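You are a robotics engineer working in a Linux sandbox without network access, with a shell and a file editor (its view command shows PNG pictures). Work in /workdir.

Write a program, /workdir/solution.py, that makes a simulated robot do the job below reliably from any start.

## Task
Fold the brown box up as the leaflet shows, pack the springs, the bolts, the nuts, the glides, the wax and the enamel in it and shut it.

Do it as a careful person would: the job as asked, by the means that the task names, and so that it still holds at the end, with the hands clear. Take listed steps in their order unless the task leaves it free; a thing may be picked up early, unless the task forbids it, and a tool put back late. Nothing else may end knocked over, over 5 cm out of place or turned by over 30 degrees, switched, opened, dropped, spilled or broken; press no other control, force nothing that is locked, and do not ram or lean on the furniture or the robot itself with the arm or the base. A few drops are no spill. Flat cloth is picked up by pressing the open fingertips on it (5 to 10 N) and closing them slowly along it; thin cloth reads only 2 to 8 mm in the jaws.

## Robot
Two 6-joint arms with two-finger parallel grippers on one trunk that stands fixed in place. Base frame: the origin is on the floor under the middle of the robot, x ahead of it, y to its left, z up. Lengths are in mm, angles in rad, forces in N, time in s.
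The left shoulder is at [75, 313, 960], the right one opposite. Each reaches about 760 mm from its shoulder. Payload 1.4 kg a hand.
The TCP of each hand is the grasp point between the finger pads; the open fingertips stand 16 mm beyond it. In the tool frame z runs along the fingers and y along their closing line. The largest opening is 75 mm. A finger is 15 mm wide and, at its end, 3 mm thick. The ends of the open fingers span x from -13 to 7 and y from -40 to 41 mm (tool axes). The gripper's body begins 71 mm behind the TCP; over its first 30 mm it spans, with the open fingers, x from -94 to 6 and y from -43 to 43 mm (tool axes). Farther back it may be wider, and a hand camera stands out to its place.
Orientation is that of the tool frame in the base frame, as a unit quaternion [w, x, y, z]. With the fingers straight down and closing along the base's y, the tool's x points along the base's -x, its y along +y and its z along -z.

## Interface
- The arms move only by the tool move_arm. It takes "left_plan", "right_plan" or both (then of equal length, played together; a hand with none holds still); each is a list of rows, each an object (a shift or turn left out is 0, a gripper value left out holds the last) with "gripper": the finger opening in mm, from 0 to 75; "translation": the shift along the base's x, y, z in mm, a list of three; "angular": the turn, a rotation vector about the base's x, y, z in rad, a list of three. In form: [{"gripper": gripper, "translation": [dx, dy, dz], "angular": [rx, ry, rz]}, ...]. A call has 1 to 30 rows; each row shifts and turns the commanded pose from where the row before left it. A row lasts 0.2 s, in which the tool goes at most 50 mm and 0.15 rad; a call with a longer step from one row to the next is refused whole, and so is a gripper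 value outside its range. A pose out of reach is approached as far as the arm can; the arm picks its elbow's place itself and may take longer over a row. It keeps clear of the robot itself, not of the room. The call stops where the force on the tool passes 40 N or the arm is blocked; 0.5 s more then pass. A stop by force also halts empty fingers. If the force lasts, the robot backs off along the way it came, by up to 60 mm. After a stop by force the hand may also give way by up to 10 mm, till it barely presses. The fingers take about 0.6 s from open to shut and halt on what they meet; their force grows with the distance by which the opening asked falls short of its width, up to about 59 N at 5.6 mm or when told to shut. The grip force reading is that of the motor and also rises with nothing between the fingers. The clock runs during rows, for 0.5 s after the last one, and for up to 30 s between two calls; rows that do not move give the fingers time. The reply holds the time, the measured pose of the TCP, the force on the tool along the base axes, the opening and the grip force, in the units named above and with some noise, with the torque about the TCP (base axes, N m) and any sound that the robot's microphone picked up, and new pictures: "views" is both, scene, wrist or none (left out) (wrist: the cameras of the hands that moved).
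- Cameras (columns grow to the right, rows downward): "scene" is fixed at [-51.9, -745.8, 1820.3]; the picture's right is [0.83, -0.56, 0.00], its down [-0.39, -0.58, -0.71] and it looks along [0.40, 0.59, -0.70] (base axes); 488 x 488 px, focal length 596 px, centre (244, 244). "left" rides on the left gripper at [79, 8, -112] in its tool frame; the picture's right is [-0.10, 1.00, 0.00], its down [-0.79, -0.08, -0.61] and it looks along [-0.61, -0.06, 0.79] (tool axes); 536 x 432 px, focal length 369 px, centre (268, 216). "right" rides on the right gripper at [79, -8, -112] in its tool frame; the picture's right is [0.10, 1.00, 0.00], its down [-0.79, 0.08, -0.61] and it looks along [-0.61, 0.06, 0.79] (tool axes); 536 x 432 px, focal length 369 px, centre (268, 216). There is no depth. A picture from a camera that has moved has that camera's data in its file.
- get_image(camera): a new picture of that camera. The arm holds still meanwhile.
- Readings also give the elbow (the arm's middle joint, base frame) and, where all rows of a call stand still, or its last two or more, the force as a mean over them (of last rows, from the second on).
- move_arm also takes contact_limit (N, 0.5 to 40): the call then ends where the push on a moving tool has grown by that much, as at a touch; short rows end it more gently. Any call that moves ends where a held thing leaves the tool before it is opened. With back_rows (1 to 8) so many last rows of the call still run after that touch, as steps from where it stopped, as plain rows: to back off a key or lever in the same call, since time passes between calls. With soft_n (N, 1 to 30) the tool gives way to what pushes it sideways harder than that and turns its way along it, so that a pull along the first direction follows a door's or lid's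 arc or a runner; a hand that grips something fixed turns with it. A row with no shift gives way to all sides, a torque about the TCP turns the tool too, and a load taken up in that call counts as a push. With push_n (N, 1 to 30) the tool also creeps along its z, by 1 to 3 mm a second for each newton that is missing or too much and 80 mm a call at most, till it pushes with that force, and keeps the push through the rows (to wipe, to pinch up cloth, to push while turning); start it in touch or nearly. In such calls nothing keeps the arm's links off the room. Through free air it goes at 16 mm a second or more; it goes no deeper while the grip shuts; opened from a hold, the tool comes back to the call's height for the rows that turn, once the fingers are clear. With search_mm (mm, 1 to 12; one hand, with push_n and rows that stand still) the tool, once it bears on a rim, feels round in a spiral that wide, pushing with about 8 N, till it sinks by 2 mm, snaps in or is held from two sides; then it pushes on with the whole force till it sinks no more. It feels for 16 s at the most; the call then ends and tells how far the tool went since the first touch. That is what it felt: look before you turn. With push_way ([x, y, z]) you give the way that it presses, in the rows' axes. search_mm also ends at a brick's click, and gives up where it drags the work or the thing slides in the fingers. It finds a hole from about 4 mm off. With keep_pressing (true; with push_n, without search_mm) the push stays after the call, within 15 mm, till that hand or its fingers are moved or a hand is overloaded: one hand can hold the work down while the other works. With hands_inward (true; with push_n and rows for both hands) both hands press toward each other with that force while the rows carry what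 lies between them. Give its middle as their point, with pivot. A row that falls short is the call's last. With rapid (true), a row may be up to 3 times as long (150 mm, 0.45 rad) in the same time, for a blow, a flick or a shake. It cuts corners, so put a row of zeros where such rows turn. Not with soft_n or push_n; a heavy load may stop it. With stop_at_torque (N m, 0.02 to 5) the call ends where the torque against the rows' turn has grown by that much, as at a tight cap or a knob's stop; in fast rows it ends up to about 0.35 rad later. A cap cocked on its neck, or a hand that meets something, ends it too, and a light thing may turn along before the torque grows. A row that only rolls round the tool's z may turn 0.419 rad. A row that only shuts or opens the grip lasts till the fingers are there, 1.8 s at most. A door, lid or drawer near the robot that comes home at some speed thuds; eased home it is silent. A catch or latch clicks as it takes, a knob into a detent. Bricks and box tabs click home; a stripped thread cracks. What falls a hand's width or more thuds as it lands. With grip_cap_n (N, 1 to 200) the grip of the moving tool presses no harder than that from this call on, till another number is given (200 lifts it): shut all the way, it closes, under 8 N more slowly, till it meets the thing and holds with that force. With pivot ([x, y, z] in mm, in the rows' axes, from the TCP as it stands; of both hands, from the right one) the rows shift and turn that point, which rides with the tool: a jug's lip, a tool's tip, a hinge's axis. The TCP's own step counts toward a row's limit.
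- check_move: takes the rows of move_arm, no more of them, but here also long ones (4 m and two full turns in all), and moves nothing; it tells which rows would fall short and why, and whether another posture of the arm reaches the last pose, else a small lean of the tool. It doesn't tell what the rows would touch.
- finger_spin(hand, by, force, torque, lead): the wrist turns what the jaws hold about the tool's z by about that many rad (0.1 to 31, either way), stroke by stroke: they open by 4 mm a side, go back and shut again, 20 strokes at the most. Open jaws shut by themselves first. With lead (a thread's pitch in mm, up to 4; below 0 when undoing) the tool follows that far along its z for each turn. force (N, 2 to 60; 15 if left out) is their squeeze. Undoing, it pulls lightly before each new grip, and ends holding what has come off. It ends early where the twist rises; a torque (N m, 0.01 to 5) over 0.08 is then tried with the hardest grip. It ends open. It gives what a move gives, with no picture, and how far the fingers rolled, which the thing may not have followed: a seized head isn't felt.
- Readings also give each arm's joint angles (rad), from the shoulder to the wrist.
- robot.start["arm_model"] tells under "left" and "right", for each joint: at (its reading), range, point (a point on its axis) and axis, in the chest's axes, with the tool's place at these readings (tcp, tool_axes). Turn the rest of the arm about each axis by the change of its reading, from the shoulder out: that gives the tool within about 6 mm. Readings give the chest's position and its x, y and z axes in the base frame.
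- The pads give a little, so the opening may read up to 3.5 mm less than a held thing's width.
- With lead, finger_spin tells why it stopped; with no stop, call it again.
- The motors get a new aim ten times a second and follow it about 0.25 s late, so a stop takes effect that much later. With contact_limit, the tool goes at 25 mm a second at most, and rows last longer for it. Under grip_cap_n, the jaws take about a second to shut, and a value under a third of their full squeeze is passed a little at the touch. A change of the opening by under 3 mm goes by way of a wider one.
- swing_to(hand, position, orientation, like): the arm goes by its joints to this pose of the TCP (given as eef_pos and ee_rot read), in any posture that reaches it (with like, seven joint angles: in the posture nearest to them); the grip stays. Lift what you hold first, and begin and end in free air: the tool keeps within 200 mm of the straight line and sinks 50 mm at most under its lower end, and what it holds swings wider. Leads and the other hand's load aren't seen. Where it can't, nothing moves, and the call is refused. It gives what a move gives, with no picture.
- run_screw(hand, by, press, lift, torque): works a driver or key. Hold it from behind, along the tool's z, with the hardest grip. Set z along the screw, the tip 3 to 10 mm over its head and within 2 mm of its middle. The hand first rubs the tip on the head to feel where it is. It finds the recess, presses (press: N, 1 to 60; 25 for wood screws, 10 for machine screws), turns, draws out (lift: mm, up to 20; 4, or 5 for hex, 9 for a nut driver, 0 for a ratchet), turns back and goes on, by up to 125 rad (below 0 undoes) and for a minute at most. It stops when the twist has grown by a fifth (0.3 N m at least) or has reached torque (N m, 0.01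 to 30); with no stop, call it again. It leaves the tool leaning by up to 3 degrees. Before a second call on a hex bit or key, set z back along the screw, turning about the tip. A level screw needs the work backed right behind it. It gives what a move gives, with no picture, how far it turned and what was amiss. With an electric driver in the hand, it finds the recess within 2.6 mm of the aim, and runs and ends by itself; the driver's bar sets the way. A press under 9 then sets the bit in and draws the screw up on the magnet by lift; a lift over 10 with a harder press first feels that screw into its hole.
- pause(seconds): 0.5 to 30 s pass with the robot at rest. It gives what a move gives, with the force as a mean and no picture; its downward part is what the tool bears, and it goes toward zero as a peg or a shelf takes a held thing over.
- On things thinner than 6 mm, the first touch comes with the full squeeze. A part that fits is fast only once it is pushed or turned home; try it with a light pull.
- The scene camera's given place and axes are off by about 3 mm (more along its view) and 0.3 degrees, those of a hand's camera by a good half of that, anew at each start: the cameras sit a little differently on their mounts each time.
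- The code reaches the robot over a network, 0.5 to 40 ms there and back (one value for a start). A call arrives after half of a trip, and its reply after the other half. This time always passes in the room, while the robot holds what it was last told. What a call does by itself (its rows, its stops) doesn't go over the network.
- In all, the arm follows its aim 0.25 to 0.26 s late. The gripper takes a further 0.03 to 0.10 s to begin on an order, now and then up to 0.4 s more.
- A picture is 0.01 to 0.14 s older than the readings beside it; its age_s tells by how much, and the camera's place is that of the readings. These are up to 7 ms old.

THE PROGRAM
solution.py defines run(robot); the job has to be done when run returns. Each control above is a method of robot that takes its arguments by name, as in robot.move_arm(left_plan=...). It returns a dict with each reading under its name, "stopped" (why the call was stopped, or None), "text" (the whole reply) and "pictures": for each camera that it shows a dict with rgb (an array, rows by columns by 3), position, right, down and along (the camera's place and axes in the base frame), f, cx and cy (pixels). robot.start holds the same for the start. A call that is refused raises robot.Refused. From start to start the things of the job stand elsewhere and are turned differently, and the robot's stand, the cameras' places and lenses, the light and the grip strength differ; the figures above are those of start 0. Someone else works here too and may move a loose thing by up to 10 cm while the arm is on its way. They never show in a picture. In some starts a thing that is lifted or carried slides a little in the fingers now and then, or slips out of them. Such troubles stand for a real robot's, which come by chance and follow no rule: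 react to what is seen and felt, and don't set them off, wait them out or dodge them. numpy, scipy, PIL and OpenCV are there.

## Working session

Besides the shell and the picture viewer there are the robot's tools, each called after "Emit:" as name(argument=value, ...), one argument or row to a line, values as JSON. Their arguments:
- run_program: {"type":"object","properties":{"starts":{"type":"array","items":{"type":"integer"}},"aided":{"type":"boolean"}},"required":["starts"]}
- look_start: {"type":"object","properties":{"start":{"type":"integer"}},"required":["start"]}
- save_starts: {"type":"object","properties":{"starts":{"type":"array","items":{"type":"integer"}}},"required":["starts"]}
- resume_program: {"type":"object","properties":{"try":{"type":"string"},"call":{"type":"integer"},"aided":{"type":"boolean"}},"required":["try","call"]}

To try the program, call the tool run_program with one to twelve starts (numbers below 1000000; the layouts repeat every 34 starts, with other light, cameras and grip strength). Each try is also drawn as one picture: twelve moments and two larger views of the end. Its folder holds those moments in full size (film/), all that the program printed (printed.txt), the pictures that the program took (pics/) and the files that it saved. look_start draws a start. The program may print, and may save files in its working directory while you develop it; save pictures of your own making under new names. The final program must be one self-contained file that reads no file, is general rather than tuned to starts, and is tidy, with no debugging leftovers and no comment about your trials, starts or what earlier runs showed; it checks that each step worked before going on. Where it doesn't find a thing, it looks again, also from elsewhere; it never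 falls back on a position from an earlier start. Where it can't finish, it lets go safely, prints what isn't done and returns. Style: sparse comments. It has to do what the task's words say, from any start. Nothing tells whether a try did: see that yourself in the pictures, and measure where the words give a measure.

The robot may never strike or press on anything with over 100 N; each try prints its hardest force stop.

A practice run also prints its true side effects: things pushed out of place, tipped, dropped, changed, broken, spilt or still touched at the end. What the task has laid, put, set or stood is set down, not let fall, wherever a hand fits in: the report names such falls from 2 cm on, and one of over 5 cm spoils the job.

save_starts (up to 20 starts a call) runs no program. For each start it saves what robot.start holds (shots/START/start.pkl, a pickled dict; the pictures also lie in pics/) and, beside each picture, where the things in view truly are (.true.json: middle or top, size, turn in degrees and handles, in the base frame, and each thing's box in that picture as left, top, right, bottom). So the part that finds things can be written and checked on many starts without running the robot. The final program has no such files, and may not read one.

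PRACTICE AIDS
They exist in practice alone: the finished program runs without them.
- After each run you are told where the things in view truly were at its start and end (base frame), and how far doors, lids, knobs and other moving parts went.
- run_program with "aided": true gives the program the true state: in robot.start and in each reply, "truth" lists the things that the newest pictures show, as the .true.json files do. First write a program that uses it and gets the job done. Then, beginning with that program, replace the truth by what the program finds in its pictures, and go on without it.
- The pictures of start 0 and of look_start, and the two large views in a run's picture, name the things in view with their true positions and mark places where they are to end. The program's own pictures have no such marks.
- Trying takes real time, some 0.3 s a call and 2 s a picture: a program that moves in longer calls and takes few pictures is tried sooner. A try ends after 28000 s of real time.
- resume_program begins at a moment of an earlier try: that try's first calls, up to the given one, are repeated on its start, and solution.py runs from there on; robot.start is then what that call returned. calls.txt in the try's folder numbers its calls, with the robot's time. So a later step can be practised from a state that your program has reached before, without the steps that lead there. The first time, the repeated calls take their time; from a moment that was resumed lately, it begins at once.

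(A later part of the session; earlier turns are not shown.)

```bash
cd /workdir/dev; cat box.py plan.py bench.py main.py
```

```text
def both_halves(half):
    return half + [(-x, y) for x, y in half[::-1]]


def blank():
    """name: parent, hinge point, outward direction and outline, as the blank lies flat."""
    parts = {'base': (None, (0, 0), (0, 1), both_halves([(101.6, -96.6), (101.6, 96.3)])),
             'front': ('base', (0, 96.3), (0, 1), both_halves([(101, 96.3), (101, 149.5)])),
             'top': ('front', (0, 149.5), (0, 1), both_halves([(98.5, 149.5), (98, 156.3)])),
             'inner': ('top', (0, 156.3), (0, 1), both_halves([(97.8, 156.3), (96.8, 206.3)])),
             'back': ('base', (0, -96.6), (0, -1), both_halves([(101, -149.7), (101, -96.6)])),
             'lid': ('back', (0, -149.7), (0, -1), both_halves([(97, -332.5), (97, -149.7)])),
             'flap': ('lid', (0, -332.5), (0, -1), both_halves([(81, -378), (92, -332.5)]))}
    for side, m in (('near', -1), ('far', 1)):
        def mirrored(points, n=1):
            return [(m * x, n * y) for x, y in points][::m * n]
        parts[side] = ('base', (m * 101.6, 0), (m, 0), mirrored([(101.6, -93.3), (154.7, -93.3), (154.7, 93.3), (101.6, 93.3)]))
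        for end, n in (('front', 1), ('back', -1)):
            parts[f'{side} {end} ear'] = (side, (m * 128, n * 93.3), (0, n), mirrored([(104, 93.3), (152.8, 93.3), (152.8, 132), (142.3, 153.1), (104, 153.1)], n))
        parts[side + ' wing'] = ('lid', (m * 97, -255), (m, 0), mirrored([(97, -325.8), (142.3, -310), (142.4, -204), (122.8, -176.5), (108, -163), (97, -156)]))
    return {k: (p, vec(*h, 1.5), vec(*u, 0), np.array(o, float)) for k, (p, h, u, o) in parts.items()}


PARTS = blank()


def frames(angles):
    """Each panel's rotation and shift from the flat blank, for crease angles in degrees."""
    out = {}
    for name, (parent, hinge, u, _) in PARTS.items():
        if parent is None:
            out[name] = np.eye(3), np.zeros(3)
        else:
            R, t = out[parent]
            Q = swivel(np.cross(u, UP), angles[name])
            out[name] = R @ Q, R @ (hinge - Q @ hinge) + t
    return out


def crease(angles, name):
    """A crease's middle, its flap's direction when unfolded, and the direction that the flap first moves in."""
    parent, hinge, u, _ = PARTS[name]
    R, t = frames(angles)[parent]
    return R @ hinge + t, R @ u, R @ UP


def span(name):
    _, hinge, u, outline = PARTS[name]
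    return ((outline - hinge[:2]) @ u[:2]).max()


def grid(xs, ys, zs):
    return np.stack(np.meshgrid(xs, ys, zs), -1).reshape(-1, 3)


FINGER_RIBS = ((16, -6, 3), (6, -16, 5), (-6, -28, 7.5), (-18, -40, 10), (-30, -52, 14), (-45, -82, 20), (-60, -92, 25))
FINGER = np.array([(x, y, z) for z, back, thick in FINGER_RIBS for x in np.linspace(back, 6, 2 + int(-back / 22)) for y in (0, thick)])
PALM = np.r_[grid(np.linspace(-94, 6, 6), np.linspace(-45, 45, 5), (-71, -101)),
             [(-44 + 36 * np.cos(a), 36 * np.sin(a), z) for a in np.arange(8) * np.pi / 4 for z in (-122, -144)],
             grid((25, 48), (0,), (-110,)), grid((67, 99), (-22, 0, 22), (-102, -134))]
HAND_BALLS = np.array([(-6, 0, 0, 18), (-22, 0, -38, 30), (-62, 0, -55, 32), (-44, 0, -125, 42), (35, 0, -110, 14), (60, 0, -114, 14), (83, 0, -118, 24)]
                      + [(x, y, -85, 33) for x in (-20, -68) for y in (-20, 20)])


def hand_cloud(grip):
    f = FINGER + (0, (grip or 0) / 2, 0)
    f[:, 1] = np.minimum(f[:, 1], 52)
    return np.r_[f, f * (1, -1, 1), PALM]


def arm_balls(side, q, grip=0):
    """Balls (x, y, z, radius) that cover an arm."""
    (_, shoulder, elbow, wrist, roll, _), axes, p, R = chain(side, q)
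    across, motor = axes[1], axes[4] * SIGN[side]
    along = turn(across * FORE_BEND) @ unit(wrist - elbow)
    balls = [(*shoulder + (elbow - shoulder) * k, 34) for k in (.4, .55, .7, .85)]
    balls += [(*p + across * k, 36) for p in (elbow, (elbow + wrist - along * 170) / 2, wrist - along * 170) for k in (-20, 20)]
    balls += [(*wrist - along * k, 34) for k in (35, 70, 105, 140)]
    balls += [(*wrist, 42), (*(wrist + roll) / 2 + motor * 30, 40)] + [(*roll + motor * k, 37) for k in (0, 35, 70)]
    hand = HAND_BALLS + (0, 0, 0, (grip or 0) / 3) * (HAND_BALLS[:, 2:3] > -60)
    return np.r_[balls, np.c_[hand[:, :3] @ R.T + p, hand[:, 3]]]


def leftmost(balls):
    return (balls[:, 1] + balls[:, 3]).max()


def ball_gap(a, b):
    return (cdist(a[:, :3], b[:, :3]) - a[:, 3:] - b[:, 3]).min()


def panel_gap(points, placed, skip=()):
    gap = 1e3
    for name, (R, t) in placed.items():
        if name not in skip:
            outline = PARTS[name][3]
            P = (points - t) @ R
            d = np.maximum(np.maximum((*outline.min(0), 0) - P, P - (*outline.max(0), 3)), 0)
            gap = min(gap, np.sqrt((d * d).sum(1).min()))
    return gap


def finger_skin():
    z, back, thick = np.array(FINGER_RIBS[::-1], float).T
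    return np.array([(x, y, h) for h in np.arange(16, -50, -2.) for x in np.linspace(np.interp(h, z, back), 6, 5) for y in (0, np.interp(h, z, thick))])


SKIN = finger_skin()


def within(outline, P):
    edge = np.roll(outline, -1, 0) - outline
    side = edge[:, 0] * (P[:, 1, None] - outline[:, 1]) - edge[:, 1] * (P[:, 0, None] - outline[:, 0])
    return (side >= 0).all(1) | (side <= 0).all(1)


def touching(placed, name, spot, R, force, face=1, grip=0):
    """The way in which a hand, a fingertip over a spot of the flat blank, bears on that panel's outer (1) or inner (-1) face."""
    Q, t = placed[name]
    skin, tip = np.r_[SKIN, SKIN * (1, -1, 1)], TIP
    if grip:
        finger = np.sign(R[2, 1])
        skin, tip = (SKIN + (0, grip / 2, 0)) * (1, finger, 1), TIP + (0, finger * grip / 2, 0)
    P = (skin - tip) @ R.T @ Q + (*spot, 0)
    k = np.argmax(np.where(within(PARTS[name][3], P), P[:, 2] * face, -1e3))
    return Way(Q @ (*P[k, :2], 1.5 - 1.5 * face) + t, R, grip, Q[:, 2] * face * force, skin[k])


class Planner:
    """Rates hand poses by the room (mm) that they leave to joint limits, the robot's stand, the wall, the leaflet, the box and loose items."""

    def __init__(self, rig, board, items):
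        self.rig, self.board, self.items = rig, board, items

    def room(self, s, w, placed, skip=(), clear_of_tip=34):
        rig = self.rig
        q, tau, margin = rig.joints(s, w, 1)
        if margin < 0:
            return margin * 100 - 20, None
        aimed = q + tau / STIFF
        cloud = arm_balls(s, q, w.grip)
        if w.force.any():
            cloud = np.r_[cloud, arm_balls(s, aimed, w.grip)]
            margin = min(margin, ik(s, *fk(s, aimed))[1])
        stand = (np.hypot(np.maximum(cloud[:, 0] - 162, 0), np.maximum(cloud[:, 2] - 893, 0)) - cloud[:, 3])[cloud[:, 2] > 815].min()
        own = hand_cloud(w.grip)
        hand = own @ w.R.T + w.tcp()
        loose = min([item.gaps(hand).min() for item in self.items if np.linalg.norm(item.c - w.p) < 220], default=99)
        hand = hand[own[:, 2] < 16 - clear_of_tip]
        world = hand @ rig.F.T + rig.o - self.board
        leaflet = (200 + .3 * world[:, 2] - world[:, 0])[abs(world[:, 1]) < 260].min(initial=99)
        room = min(margin * 100, stand - 6, (rig.wall - leftmost(cloud)) / 3, leaflet - 5, loose - 4, hand[:, 2].min() - 3, panel_gap(hand, placed, skip) - 2)
        return room, cloud

    def rate(self, s, path, **kw):
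        """Least room along a list of (way, panel frames), and the points that the arm sweeps."""
        least, clouds = 15, []
        for w, placed in path:
            room, cloud = self.room(s, w, placed, **kw)
            least = min(least, room)
            if cloud is None or least < -5:
                return min(least, -6), None
            clouds.append(cloud)
        return least, np.concatenate(clouds)

    def best(self, options, **kw):
        """options: (cost, side, path, payload); gives the workable ones, best first, with room and swept points."""
        rated = []
        for cost, s, path, payload in sorted(options, key=lambda o: o[0]):
            if len(rated) >= 24 and 15 - cost < sorted(r[0] for r in rated)[-24]:
                break
            room, cloud = self.rate(s, path, **kw)
            if cloud is not None:
                rated.append((room - cost, room, cost, s, cloud, payload))
        return sorted(rated, key=lambda r: -r[0])

    def holds(self, s, spots, shapes, force):
        """Ways of pressing a closed hand on one of the spots, clear of the box in all its shapes."""
        out = []
        for spot in spots:
            away = self.rig.F.T @ (self.rig.F @ spot + self.rig.o - (60, 300 * SIGN[s], 0))
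            bearing = np.degrees(np.arctan2(away[1], away[0]))
            for tilt, off in [(0, 0)] + [(t, o) for t in (15, 28, 38, 47) for o in (-70, -35, 0, 35, 70)]:
                for roll in (-90, -45, 0, 45, 90):
                    R = swivel(np.cross(level(bearing + off), UP), tilt) @ aim(-UP, level(bearing + 180 + roll))
                    if R[2, 0] > .3:
                        continue
                    w = Way(spot, R, 0, (0, 0, -force), (-6 * np.clip(R[2, 0] * 8, -1, 1), 0, 16))
                    room, cloud = self.room(s, w, shapes[0], clear_of_tip=20)
                    if room > 0:
                        hand = hand_cloud(0)
                        hand = hand[hand[:, 2] < -4] @ R.T + w.tcp()
                        room = min(room, 15, *[panel_gap(hand, placed) - 2 for placed in shapes])
                        out.append((room, tilt / 15, w, cloud))
        return out

    def pair(self, options, spots, shapes, force, **kw):
        """The best worker out of the options, with a way for the other hand to hold the blank meanwhile.

        spots(payload) lists (cost, place) for the holding hand."""
        best, known = (-1e9,), {}
        for score, room, cost, s, cloud, payload in self.best(options, **kw)[:24]:
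            if score < best[0]:
                break
            for price, spot in spots(payload):
                key = (s, *spot)
                if score - price < best[0]:
                    continue
                if key not in known:
                    known[key] = self.holds(OTHER[s], [vec(*spot)], shapes, force)
                for space, lean, w, points in known[key]:
                    if min(room, space) - cost - price - lean > best[0]:
                        apart = (ball_gap(cloud, points) - 12) / 1.5
                        least = min(room, space, apart)
                        best = max(best, (least - cost - price - lean - 20 * (least < 0), least, s, payload, w), key=lambda b: b[0])
        if len(best) == 1 or best[1] < -3:
            raise Trouble('no room for the hands')
        return best[1:]


# where each hand's camera looks at the flat blank (x, y), with the hand's roll and tilt
SURVEY = {'left': ((0, 110, 0, 0), (-30, 100, 80, 0), (20, 10, 45, 15), (-40, -20, 0, 30), (30, 130, -45, 10), (-10, 60, -90, 0), (0, 200, -60, 20), (-90, 280, 0, 0), (70, 290, 0, 0)),
          'right': ((0, -270, 0, 0), (-30, -250, -80, 0), (20, -120, -45, 15), (-40, -40, 0, 30), (30, -280, 45, 10), (-10, -170, 90, 0), (0, -370, 60, 20), (-90, -440, 0, 0), (70, -450, 0, 0))}


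class Bench:
    """What is known of the box and the items, how the hands get about, and how they look."""

    def __init__(self, robot):
        self.rig = Rig(robot)
        self.rig.o = vec(0, 0, BOARD_TOP)
        self.board, self.scene = (vec(2000, 0, BOARD_TOP), np.eye(3)), camera_pose(robot.start['pictures']['scene'])
        self.angle, self.latched = dict(FLAT), set()
        self.loose, self.packed, self.tried = {}, {}, []

    def planner(self, without=None):
        items = {**{name: item.into(self.rig.o, self.rig.F) for name, item in self.loose.items() if item}, **self.packed}
        return Planner(self.rig, self.board[0], [item for name, item in items.items() if name != without])

    def shape(self, **changes):
        return frames({**self.angle, **changes})

    def bearing(self, s, spot):
        away = self.rig.F.T @ (self.rig.F @ spot + self.rig.o - (60, 300 * SIGN[s], 0))
        return np.degrees(np.arctan2(away[1], away[0]))

    def rest_way(self, s, back=0):
        rig = self.rig
        Q = rz(np.arcsin(min(.64, (rig.wall - 385) / 390)) if s == 'left' else -.7 - back / 300)
        return Way(rig.F.T @ (vec(60, 300 * SIGN[s], 930 + back) + Q[:, 0] * 275 - rig.o), rig.F.T @ Q @ DOWN)

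    def parked(self, s):
        return np.linalg.norm(self.rig.here(s).p - self.rest_way(s).p) < 25

    def park(self, s):
        if not self.parked(s):
            self.travel(s, self.rest_way(s))

    def aside(self, s, w):
        """The same pose, moved toward the arm's own side of the table."""
        rig = self.rig
        p = rig.F @ w.p + rig.o - (60, 300 * SIGN[s], 0)
        shift = SIGN[s] * np.clip(-SIGN[s] * p[1] - 40, 0, 150)
        yaw = np.arctan2(p[1] + shift, p[0]) - np.arctan2(p[1], p[0])
        return w.but(p=w.p + rig.F[1] * shift, R=rz(yaw) @ w.R)

    def passing(self, s, w):
        """A pose on the way, drawn toward the middle of the arm's reach till it is clear of the stand, the wall and the leaflet."""
        radius = np.hypot(*(self.rig.F @ w.p + self.rig.o)[:2] - (60, 300 * SIGN[s]))
        planner, inward = self.planner(), level(self.bearing(s, w.p)) * np.sign(340 - radius)
        return max((w.by(inward * mm) for mm in (0, 20, 40, 60)), key=lambda v: min(12, planner.room(s, v, {})[0]))

    def above(self, s, w, height):
        """The pose raised to a height, and drawn in a little if the arm would be stretched out there."""
        ways = [w.by(UP * max(0, height - w.p[2]) - level(self.bearing(s, w.p)) * mm) for mm in (0, 5, 10, 15, 20)]
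        return next((v for v in ways if self.rig.joints(s, v, 1)[2] > .02), ways[0])

    def travel(self, s, w, height=100, **kw):
        """Up, across (by the arm's own side if the other arm is in the way) and on to a pose above w."""
        rig = self.rig
        start, end = self.above(s, rig.here(s), height), self.above(s, w.slack().but(p=w.tcp() + w.R @ TIP, at=TIP), height)
        for a, b in ((start, end), (self.aside(s, start), self.aside(s, end))):
            q0, q1 = rig.joints(s, a)[0], rig.joints(s, b)[0]
            n = int(abs(q1 - q0).max() / .25) + 1
            ways = [start, a]
            for k in range(1, n):
                p, R = fk(s, q0 + (q1 - q0) * k / n)
                p = rig.F.T @ (p + R @ TIP - rig.o)
                ways.append(self.passing(s, Way((*p[:2], a.p[2] + (b.p[2] - a.p[2]) * k / n), rig.F.T @ R, w.grip)))
            ways += [b, end]
            gaps = [ball_gap(arm_balls(s, rig.joints(s, v, 1)[0]), rig.balls(OTHER[s])) for v in ways]
            if min(gaps) > min(gaps[0], gaps[-1], 60) - 2:
                break
        return rig.go({s: [v for v, u in zip(ways, ways[1:] + [None]) if v is not u]}, **kw)

    def scene_view(self, screens=()):
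        return View(self.rig.last['pictures']['scene'], *self.scene, (1, .05), [self.rig.balls(s) for s in SIGN], screens)

    def look_at(self, s, spot, roll=0, tilt=0, at=(-18, 0, 139)):
        """Takes a hand's camera to where it sees a spot, as near to the given roll and tilt as it can, for a picture."""
        bearing, placed = self.bearing(s, spot), self.shape()
        options = []
        for lean in (-20, 0, 10, 20, 30, 40):
            for more in (0, -30, 30, -60, 60, -90, 90):
                R = swivel(np.cross(level(bearing), UP), lean) @ aim(-UP, level(bearing + 180 + roll + more))
                w = Way(spot, R, 75, at=at)
                w = Way(w.tcp() + R @ TIP, R, 75)
                w = w.by(UP * max(0, 100 - w.p[2]))
                options.append((abs(lean - tilt) / 8 + abs(more) / 20, s, [(w, placed)], w))
        for *_, w in self.planner().best(options)[:1]:
            self.park(OTHER[s])
            if self.travel(s, w, rest=4, views='wrist'):
                return Shot(self.rig, s)

    def survey(self):
        """Finds the blank, calibrates the cameras and the arms on it, and finds the items."""
        rig = self.rig
        for tries in range(5):
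            views = [self.scene_view()]
            found = find_blank(views[0])
            if found:
                rig.wall = found[0][1] + 525
                if tries:
                    break
            for s in SIGN:
                self.travel(s, self.rest_way(s, 40 * tries).but(grip=75))
            rig.snap(SIGN, 'scene')
        else:
            raise Trouble('the blank is not to be seen')
        self.board = rig.o, rig.F = found
        self.scene = views[0].c, views[0].R
        for s in SIGN:
            for shift in (0, 25, -25):
                shots = [self.look_at(s, vec(x + shift, y - abs(shift) * SIGN[s], 0), roll, tilt) for x, y, roll, tilt in SURVEY[s]]
                shots = [shot for shot in shots if shot]
                x, agree = calibrate(shots, *found)
                if agree >= 6:
                    break
            else:
                raise Trouble(f'the {s} camera does not make out the blank')
            rig.cal[s] = x
            views += [shot.view(x) for shot in shots[-4:]]
            self.park(s)
        self.loose = {name: find_item(name, views, self.board) for name in ITEMS}

    def look(self, s, loose={}, loaded=False):
        """Updates the box's place and crease angles from the cameras, trusting that of hand s most."""
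        rig = self.rig
        hands = [s] + [OTHER[s]] * (not self.parked(OTHER[s]))
        rig.snap(hands, 'both')
        views = [Shot(rig, hand, loaded or hand != s).view(rig.cal[hand], (.4, .12) if hand == s else (1.5, .4)) for hand in hands] + [self.scene_view()]
        free = [name for name, deg in self.angle.items() if (abs(deg) > 5 or PARTS[name][0] in loose) and name not in self.latched]
        for stray in (7, 20):
            seen = Sighting(views, rig.o, rig.F, self.angle, loose, free, stray)
            if seen.points > 40:
                rig.o, rig.F, self.angle = seen.o, seen.F, seen.angle
                report(self, seen, loose)  #D
                return
        raise Trouble('the box is not to be made out')

    def seek_box(self):
        """Finds the box afresh, with both hands out of the way."""
        rig = self.rig
        for s in SIGN:
            self.park(s)
        rig.snap(SIGN, 'scene')
        rig.o, rig.F = find_box(self.scene_view(), rig.o, rig.F, self.angle)
        print('  seek', rig.o - self.board[0], np.degrees(log(rig.F)[2]))  #D
        self.look_at('left', vec(-40, 60, 0), 0, 15, (-35, 0, 150))
        self.look('left')


def run(robot):
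    job = Folder(robot)
    begin(job)
    job.survey()
    for name, item in job.loose.items():
        if not item:
            job.locate(name)
        report_item(job, name, job.loose[name], 'survey')
    stages = [('sides', job.fold_sides), ('ears', job.fold_ears), ('front', job.fold_front)] + [(name, job.pack, name) for name in ITEMS]
    stages += [('wings', job.stand_up, 'far wing', 'near wing', 'flap'), ('lid', job.close)]
    for label, step, *args in stages:
        print('==', label, robot.n, round(job.rig.last['time']))
        try:
            step(*args)
        except Trouble as e:
            print('!!', label, e)
            job.withdraw()
            if label == 'sides':
                break
        except Exception:
            import traceback
            print('!! crash', label, traceback.format_exc())
            job.withdraw()
    job.withdraw()
    peek(job, 'left', 'end')
    print('== end', robot.n, round(job.rig.last['time']))
```

```bash
cd /workdir/dev; cat see.py; cat debug.py
```

```text
CUT, FOLD, BOARD = range(3)
BOARD_TOP = 751.
BOARD_OUTLINE = np.array(both_halves([(170, -511.6), (170, 347.3)]))
NAMES = list(PARTS)
PARENT = np.array([NAMES.index(PARTS[n][0] or n) for n in NAMES])
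MOVES = np.linalg.matrix_power(np.eye(len(NAMES)) + np.eye(len(NAMES))[PARENT], 4) > 0


def edge_samples(step=8):
    """Points along the blank's cut edges and creases and the board's rim: place, tangent, outward normal, panel, kind."""
    rows = []

    def on_crease(a, b, name):
        _, hinge, u, _ = PARTS[name]
        return name != 'base' and abs((np.array([a, b]) - hinge[:2]) @ u[:2]).max() < .1

    for k, (name, outline) in enumerate([(n, PARTS[n][3]) for n in NAMES] + [(None, BOARD_OUTLINE)]):
        for a, b in zip(outline, np.roll(outline, -1, 0)):
            if name and any(on_crease(a, b, n) for n in NAMES if PARTS[n][0] == name):
                continue
            kind = BOARD if not name else FOLD if on_crease(a, b, name) else CUT
            t, n = unit(b - a), int(np.linalg.norm(b - a) / step)
            rows += [(*a + (b - a) * (j + .5) / n, 1.5 * bool(name), *t, 0, t[1], -t[0], 0, k * bool(name), kind) for j in range(n)]
    rows = np.array(rows)
    return rows[:, :3], rows[:, 3:6], rows[:, 6:9], rows[:, 9].astype(int), rows[:, 10].astype(int)


EDGE_P, EDGE_T, EDGE_N, EDGE_PANEL, EDGE_KIND = edge_samples()


def dot(a, b):
    return (a * b).sum(-1)


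class View:
    """A picture with its camera's place c and axes R in the base frame, known to within `doubt` (mm, degrees)."""

    def __init__(self, picture, c, R, doubt, arms=(), solids=()):
        self.rgb, self.c, self.R, self.doubt = picture['rgb'], c, R, doubt
        self.f, self.centre = picture['f'], vec(picture['cx'], picture['cy']) - .5
        light = np.log(self.rgb.astype(np.float32) + 8)
        red, yellow = [c - np.percentile(c[::4, ::4], 15) for c in (light[..., 0] - light[..., 1], light[..., 1] - light[..., 2])]
        self.tint = cv2.blur(np.dstack([red, yellow]), (3, 3))
        self.arms = np.zeros(red.shape, np.uint8)
        for balls in arms:
            uv, depth = self.project(balls[:, :3])
            for (u, v), z, r in zip(uv, depth, balls[:, 3]):
                if z > 2 * r:
                    cv2.circle(self.arms, (int(u), int(v)), int(self.f * r / z * .9), 1, -1)
        for points in solids:
            uv, depth = self.project(points)
            if depth.min() > 20:
                cv2.fillConvexPoly(self.arms, cv2.convexHull(uv.astype(np.int32)), 1)
        dark = (self.rgb.max(2) < 105) & (np.linalg.norm(self.tint, axis=2) < .3)
        hidden = cv2.dilate(cv2.morphologyEx(dark.astype(np.uint8), cv2.MORPH_OPEN, np.ones((5, 5))), np.ones((7, 7))) | self.arms
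        self.planes = np.dstack([light.mean(2), red, yellow + red / 2, hidden]).astype(np.float32)

    def project(self, P):
        d = (P - self.c) @ self.R
        return self.centre + self.f * d[..., :2] / np.maximum(d[..., 2:], 1), d[..., 2]

    def slope(self, P):
        """Pixels per mm: how the pictures of points follow them."""
        d = (P - self.c) @ self.R
        z = np.maximum(d[:, 2], 1)[:, None, None]
        return self.f / z * (self.R.T[:2] - d[:, :2, None] * self.R[:, 2] / z)

    def on_level(self, uv, z):
        rays = np.c_[(uv - self.centre) / self.f, np.ones(len(uv))] @ self.R.T
        return self.c + rays * (z - self.c[2]) / np.minimum(rays[:, 2:], -.05)

    def inside(self, uv, margin=3):
        return ((uv > margin) & (uv < vec(*self.rgb.shape[1::-1]) - 1 - margin)).all(-1)

    def sample(self, uv):
        uv = uv.astype(np.float32)
        return cv2.remap(self.planes, uv[..., 0], uv[..., 1], cv2.INTER_LINEAR, borderMode=cv2.BORDER_CONSTANT, borderValue=(4, 0, 0, 1))


def covered(placed, P, eye):
    """Whether a panel stands between each point and the eye."""
    hit = np.zeros(len(P), bool)
    length = np.linalg.norm(eye - P, axis=1)
    for name, (Q, t) in placed.items():
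        a, b = (P - t) @ Q, (eye - t) @ Q
        k = (1.5 - a[:, 2]) / (b[2] - a[:, 2] + 1e-9)
        m = np.flatnonzero((k * length > 4) & (k < 1))
        hit[m] |= within(PARTS[name][3], a[m] + k[m, None] * (b - a[m]))
    return hit


class Edges:
    """The model's visible edges in one view, and how edge-like the picture is up to `half` pixels to either side."""

    def __init__(self, view, o, F, angles, chosen, half):
        placed = frames(angles)
        Qs, ts = [np.array([placed[n][i] for n in NAMES]) for i in (0, 1)]
        k = np.flatnonzero(chosen)
        panel, kind = EDGE_PANEL[k], EDGE_KIND[k]
        P, T, N = [np.einsum('nij,nj->ni', Qs[panel], a[k]) for a in (EDGE_P, EDGE_T, EDGE_N)]
        P += ts[panel]
        eye = F.T @ (view.c - o)
        up, under = Qs[panel, :, 2], Qs[PARENT[panel], :, 2]
        face = np.sign(dot(eye - P, up))
        cut_face = (kind == CUT) & (dot(eye - P, N) > 0)
        bend = dot(up, under)
        inner = (face > 0) & (dot(eye - P, under) > 0)
        corner = (up + under) * np.where(inner, 1.5 / (1.001 + bend), -1.5 / np.sqrt(2.001 + 2 * bend))[:, None]
        P += corner * (kind == FOLD)[:, None] + up * (1.5 * face * ((kind == CUT) & ~cut_face))[:, None]
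        uv, depth = view.project(P @ F.T + o)
        m = np.flatnonzero(view.inside(uv) & (depth > 60))
        m = m[~covered(placed, P[m], eye)]
        slope = view.slope(P[m] @ F.T + o) @ F
        along = np.einsum('nij,nj->ni', slope, T[m])
        stride = np.linalg.norm(along, axis=1)
        along /= stride[:, None]
        across = along[:, ::-1] * (1, -1)
        across *= np.sign(np.einsum('ni,nij,nj->n', across, slope, N[m]) + 1e-9)[:, None]
        self.view, self.index, self.P, self.uv, self.across, self.half = view, k[m], P[m], uv[m], across, half
        self.pull = np.einsum('ni,nij->nj', across, slope)
        self.weight = np.minimum(stride * .8, 1)
        self.joints = [(Qs[j] @ PARTS[n][1] + ts[j], Qs[j] @ np.cross(PARTS[n][2], UP)) for j, n in enumerate(NAMES)]
        self.eye = eye
        self.score = np.zeros((len(m), 2 * half + 1))
        self.clear = np.zeros(len(m), bool)
        if len(m):
            width = abs(dot(self.pull, up[m])) * 3 * cut_face[m]
            self.measure(along, kind[m], width, (kind[m] == FOLD) & (bend[m] > .93), abs(dot(self.pull, N[m])))

    def measure(self, along, kind, width, flat, scale):
        pad = 10
        offsets = np.arange(-self.half - pad, self.half + pad + 1)
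        line = self.uv[:, None] + offsets[:, None] * self.across[:, None]
        light, red, yellow, hidden = np.mean([self.view.sample(line + a * along[:, None]) for a in (-4, -2, 0, 2, 4)], 0).transpose(2, 0, 1)
        step = np.hypot(smooth(light, 1.1, 1, order=1) / .025, np.minimum(smooth(red, 1.3, 1, order=1), 0) / .012)
        step[kind == BOARD] = -smooth(yellow[kind == BOARD], 1.2, 1, order=1) / .04
        sizes = vec(1.2, 1.8, 2.7, 4)
        size = sizes[abs(np.log((scale[:, None] + .01) * 1.8 / sizes)).argmin(1)]
        for s in set(size[flat]):
            m = flat & (size == s)
            step[m] = smooth(light[m] - light[m].mean(1, keepdims=True), s, 1, order=2) * s * s / .015
        step = np.maximum(step, 0)
        hidden = smooth(hidden, 1.5, 1) > .02
        step = (step / (1 + step) * ~hidden).astype(np.float32)
        rows, cols = np.mgrid[:len(step), pad:len(offsets) - pad].astype(np.float32)
        apart = np.where(width > .7, np.clip(width, 2.2, 14), 0)[:, None].astype(np.float32) / 2
        self.score = (cv2.remap(step, cols - apart, rows, cv2.INTER_LINEAR) + cv2.remap(step, cols + apart, rows, cv2.INTER_LINEAR)) / 2
        self.clear = ~hidden[:, pad + self.half]

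    def box_rates(self):
        """Pixels by which each edge moves per mm or degree: the box's shift and turn, then each crease."""
        rates = np.array([dot(self.pull, np.cross(axis, self.P - hinge)) for hinge, axis in self.joints]).T * MOVES[EDGE_PANEL[self.index]]
        rates[:, 0] = np.cross(self.P, self.pull)[:, 2]
        return np.c_[self.pull[:, :2], np.radians(rates)]

    def camera_rates(self):
        return -np.c_[self.pull, np.radians(np.cross(self.P - self.eye, self.pull))]

    def peaks(self, window):
        """For each point the offset of the best edge within its window, and its weight."""
        offsets = np.arange(-self.half, self.half + 1)
        k = (self.score * np.exp(-.5 * (offsets / np.reshape(window, (-1, 1))) ** 2))[:, 1:-1].argmax(1) + 1
        for _ in range(2):
            a, b, c = [self.score[np.arange(len(k)), k + j] for j in (-1, 0, 1)]
            k = np.clip(k + (c > b) - (a > b) * 1, 1, 2 * self.half - 1)
        a, b, c = [self.score[np.arange(len(k)), k + j] for j in (-1, 0, 1)]
        return offsets[k] + np.clip(.5 * (a - c) / np.minimum(a - 2 * b + c, -1e-6), -1, 1), self.weight * self.clear * np.clip(3 * b - .75, 0, 1)

    def support(self, shifts=None):
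        """How well the picture bears the edges out, also for several sets of pixel shifts."""
        if shifts is None:
            return (self.weight * self.clear) @ (self.score.max(1) - .45)
        k = np.clip(np.rint(shifts).astype(int) + self.half, 0, 2 * self.half)
        return self.score[np.arange(len(self.score)), k] @ self.weight


def robust_step(rates, misses, weights, noise, prior, home):
    """A Gauss-Newton step that discounts outliers and is drawn toward `home`; also the covariance."""
    x = np.zeros(len(prior))
    for _ in range(5):
        w = weights / (noise ** 2 + (misses - rates @ x) ** 2)
        cover = np.linalg.inv(rates.T @ (rates * w[:, None]) + np.diag(prior ** -2.))
        x = cover @ (rates.T @ (w * misses) + home / prior ** 2)
    return x, cover


def fit_camera(view, o, F, angles, sweep=0):
    """Moves a view's camera till the box and the board fit its picture. Gives the covariance and the number of edge points."""
    everything = EDGE_KIND >= 0
    if sweep:
        best, upright = (-1e9,), view.R
        for roll in np.arange(-sweep, sweep + .1, 1.5):
            view.R = upright @ rz(np.radians(roll))
            e = Edges(view, o, F, angles, everything, int(view.f * np.radians(sweep) * 2))
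            e.score = smooth(e.score, 1.5, 1)
            e.score -= e.score.mean(1, keepdims=True)
            pans = grid(*[np.arange(-sweep, sweep + .1, .3)] * 2, (0,)) @ view.R.T
            support = e.support(pans @ F @ e.camera_rates()[:, 3:].T)
            best = max(best, (support.max(), turn(np.radians(pans[support.argmax()])) @ view.R), key=lambda b: b[0])
        view.R = best[1]
    moved = np.zeros(6)
    for half in (12, 9, 6, 4, 3, 3):
        e = Edges(view, o, F, angles, everything, half)
        misses, weights = e.peaks(half * .7)
        x, cover = robust_step(e.camera_rates(), misses, weights, half / 4 + .3, np.repeat((15, 5), 3), -moved)
        moved += x
        view.c, view.R = view.c + F @ x[:3], turn(F @ np.radians(x[3:])) @ view.R
    return cover, weights[abs(misses) < 1.5].sum()


class Sighting:
    """The box's place and crease angles, fitted to some views from what they last were.

    loose names the creases that may have turned far, each with its range; the free ones may have turned a little."""

    def __init__(self, views, o, F, angles, loose, free, stray):
        self.views, self.o, self.F, self.angle = views, o, F, dict(angles)
        self.support = {}
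        card = EDGE_KIND != BOARD
        waiting = [NAMES.index(name) for name in loose]
        self.slide(card & ~MOVES[EDGE_PANEL][:, waiting].any(1), stray)
        for name, (low, high) in loose.items():
            k = waiting.pop(0)
            own = card & MOVES[EDGE_PANEL, k] & ~MOVES[EDGE_PANEL][:, waiting].any(1) & ((EDGE_PANEL != k) | (EDGE_KIND == CUT))
            trials = np.arange(low, high + 1, 2.)
            support = vec(*[sum(e.support() for e in self.edges(own, 1, **{name: deg})) for deg in trials])
            k = (support - (abs(trials - angles[name]) / 40)).argmax()
            self.angle[name], self.support[name] = trials[k], support[k]
        self.refine(card, vec(3, 3, .7, *[4 if name in loose else 3 if name in free else .7 for name in NAMES[1:]]))

    def edges(self, chosen, half, **changes):
        return [Edges(v, self.o, self.F, {**self.angle, **changes}, chosen, half) for v in self.views]

    def move(self, x):
        self.o, self.F = self.o + self.F @ (*x[:2], 0), self.F @ rz(np.radians(x[2]))

    def slide(self, chosen, stray):
        steps = np.linspace(-stray, stray, 21)
        trials = grid(steps, steps, steps[::4] / 8)
        support = -((trials / (stray, stray, stray / 8)) ** 2).sum(1) * 4
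        for e in self.edges(chosen, int(3.5 * stray)):
            e.score = smooth(e.score, stray / 8, 1)
            support += e.support(trials @ e.box_rates()[:, :3].T)
        self.move(trials[support.argmax()])

    def refine(self, chosen, doubt):
        prior = np.concatenate([doubt] + [np.repeat(v.doubt, 3) for v in self.views])
        moved, cover = np.zeros(len(prior)), np.diag((prior / 2.5) ** 2)
        for _ in range(4):
            rates, misses, weights, noise = [], [], [], []
            for i, e in enumerate(self.edges(chosen, 12)):
                J = np.zeros((len(e.P), len(prior)))
                J[:, :len(doubt)] = e.box_rates()
                J[:, len(doubt) + 6 * i:][:, :6] = e.camera_rates()
                miss, weight = e.peaks(np.sqrt(6 + 3 * dot(J @ cover, J)))
                rates, misses, weights, noise = rates + [J], misses + [miss], weights + [weight], noise + [np.sqrt(.6 + dot(e.pull, e.pull))]
            rates, misses, weights, noise = [np.concatenate(a) for a in (rates, misses, weights, noise)]
            x, cover = robust_step(rates, misses, weights, noise, prior, -moved)
            moved[:len(doubt)] += x[:len(doubt)] * np.r_[1, 1, 1, doubt[3:] > 1]
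            self.move(x)
            for name, deg, room in zip(NAMES[1:], x[3:], doubt[3:]):
                self.angle[name] += deg * (room > 1)
        self.doubt = dict(zip(['x', 'y'] + NAMES, np.sqrt(np.diag(cover))))
        self.points = weights[abs(misses - rates @ x) < noise].sum()
        self.share = self.points / max(1, sum(e.weight @ e.clear for e in self.edges(chosen, 1)))


def find_box(view, o, F, angles):
    """The place and axes at which the box's cut edges best fit a picture, up to a hand's width from the given ones."""
    light, red = [cv2.GaussianBlur(view.planes[..., k], (0, 0), 1.3) / unit_step for k, unit_step in ((0, .025), (1, .012))]
    slopes = np.dstack([np.gradient(plane, axis=axis) for plane in (light, red) for axis in (1, 0)])
    shifts, best = grid(*[np.arange(-120, 121, 5.)] * 2, (0,)), (-1,)
    for yaw in np.arange(-24, 25, 1.5):
        G = F @ swivel(UP, yaw)
        e = Edges(view, o, G, angles, EDGE_KIND == CUT, 1)
        uv = view.project((e.P @ G.T + o)[:, None] + shifts)[0].astype(np.float32)
        g = cv2.remap(slopes, uv[..., 0], uv[..., 1], cv2.INTER_LINEAR)
        step = np.hypot(*[dot(g[..., k:k + 2], e.across[:, None]) for k in (0, 2)])
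        score = e.weight @ (step / (1 + step)) / e.weight.sum()
        best = max(best, (score.max(), o + shifts[score.argmax()], G), key=lambda b: b[0])
    return best[1:]


def find_board(view):
    """The blank's origin and axes, from where a picture shows the packing board."""
    best = (-1,)
    low, high = BOARD_OUTLINE.min(0), BOARD_OUTLINE.max(0)
    size = np.rint((high - low) / 5).astype(int)[::-1]
    for yaw in np.arange(-12, 12.1, 1.5):
        F = rz(np.radians(yaw))
        P = grid(np.arange(-900, 900, 5.), np.arange(0, 1000, 5.), (BOARD_TOP,))[:, [1, 0, 2]].reshape(200, 360, 3) @ F.T
        _, _, yellow, hidden = view.sample(view.project(P)[0]).transpose(2, 0, 1)
        seen = 1 - hidden
        inner, outer, wide = [[cv2.boxFilter(a, -1, tuple(size + k), normalize=False, borderType=cv2.BORDER_CONSTANT) for a in (yellow.clip(-.1, .6) * seen, seen)] for k in (-12, 0, 12)]
        score = (outer[0] - inner[0]) / (outer[1] - inner[1] + 300) - (wide[0] - outer[0] + 60) / (wide[1] - outer[1] + 300)
        best = max(best, (score.max(), P.reshape(-1, 3)[score.argmax()] - F @ (*(low + high) / 2, 0), F), key=lambda b: b[0])
    return best


def fingertip(rgb, guess):
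    """The apex of the dark finger near a pixel, or nan where it doesn't stand out."""
    u, v = np.rint(guess).astype(int) - 22
    grey = cv2.resize(rgb[v:v + 45, u:u + 45].mean(2).astype(np.float32), None, fx=4, fy=4)
    dark, light = np.percentile(grey, 4), np.percentile(grey[:24], 10)
    labels = cv2.connectedComponents((grey < (dark + light) / 2).astype(np.uint8))[1]
    rows, cols = np.nonzero(labels == np.bincount(labels[-1], labels[-1] > 0).argmax())
    cap = cols[rows < rows.min() + 10]
    if light < dark + 50 or np.ptp(cap) > 48:
        return np.full(2, np.nan)
    return (vec(cap.mean(), rows.min() - .5) + .5) / 4 - .5 + (u, v)


TN = {'near': 'right side', 'far': 'left side', 'front': 'front wall', 'top': 'wall top', 'inner': 'inner wall', 'back': 'back wall', 'lid': 'lid', 'flap': 'lid flap',
      'near wing': 'right lid wing', 'far wing': 'left lid wing', **{f'{a} {e} ear': f'{b} {e} ear' for a, b in (('near', 'right'), ('far', 'left')) for e in ('front', 'back')}}
DEV = {'o': None, 'was': {}}


def true_box(job):
    b = job.rig.robot.truth.get('brown box')
    return b and (vec(*b['centre'][:2], 751), rz(np.radians(b['yaw'] + 180)))


def report(job, seen, loose):
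    r = job.rig.robot
    if not r.truth:
        print(r.n, f'look {seen.points:.0f} {seen.share:.2f}', job.rig.o[:2], {k: f'{seen.angle[k]:.0f} s{seen.support[k]:.0f}' for k in loose})
        return
    O, F = true_box(job)
    T = {k: r.truth[n]['now'] for k, n in TN.items() if n in r.truth}
    moved, err = O - DEV['O'], (job.rig.o - job.board[0]) - (O - DEV['O'])
    print(r.n, f'look {seen.points:.0f} {seen.share:.2f} moved', moved[:2], 'err', err[:2], f'{np.degrees(log(job.rig.F @ job.board[1].T @ DEV["F"] @ F.T)[2]):.1f} tilt {r.truth["brown box"]["tilt"]}',
          {k: f'{seen.angle[k]:.0f}/{T.get(k)} s{seen.support[k]:.0f}' for k in loose},
          'OFF', {k: f'{seen.angle[k]:.0f}/{v}' for k, v in T.items() if k not in loose and abs(seen.angle[k] - v) > 4},
          'NEW', {k: v for k, v in T.items() if k not in loose and abs(v - DEV['was'].get(k, 0)) > 3})
    DEV['was'].update({k: v for k, v in T.items() if k in loose or abs(v - DEV['was'].get(k, 0)) > 3})


def report_item(job, name, item, label=''):
    r = job.rig.robot
    t = r.truth.get(name)
    if item is None or not t or 'O' not in DEV:
        print(r.n, label, name, item and item.c, t and t['centre'])
        return
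    own = item.into(*job.board)
    c = DEV['F'].T @ (vec(*t['centre']) - DEV['O'])
    yaw = (np.degrees(np.arctan2(own.R[1, 0], own.R[0, 0]) + log(DEV['F'])[2]) - t['yaw'] + 90) % 180 - 90
    print(r.n, label, name, 'true', c, 'err', own.c - c, f'yaw {yaw * (not is_round(name)):.0f} tilt {item.tilt():.0f}/{t["tilt"]}')


def begin(job):
    if job.rig.robot.truth:
        DEV['O'], DEV['F'] = true_box(job)


def peek(job, s, name):
    r = job.rig.robot
    if r.truth:
        job.rig.snap([s], 'scene')
        T = {k: r.truth[n]['now'] for k, n in TN.items() if n in r.truth}
        print(r.n, 'peek', name, {k: v for k, v in T.items() if k == name or abs(v - DEV['was'].get(k, 0)) > 2 or name == 'end'})
```

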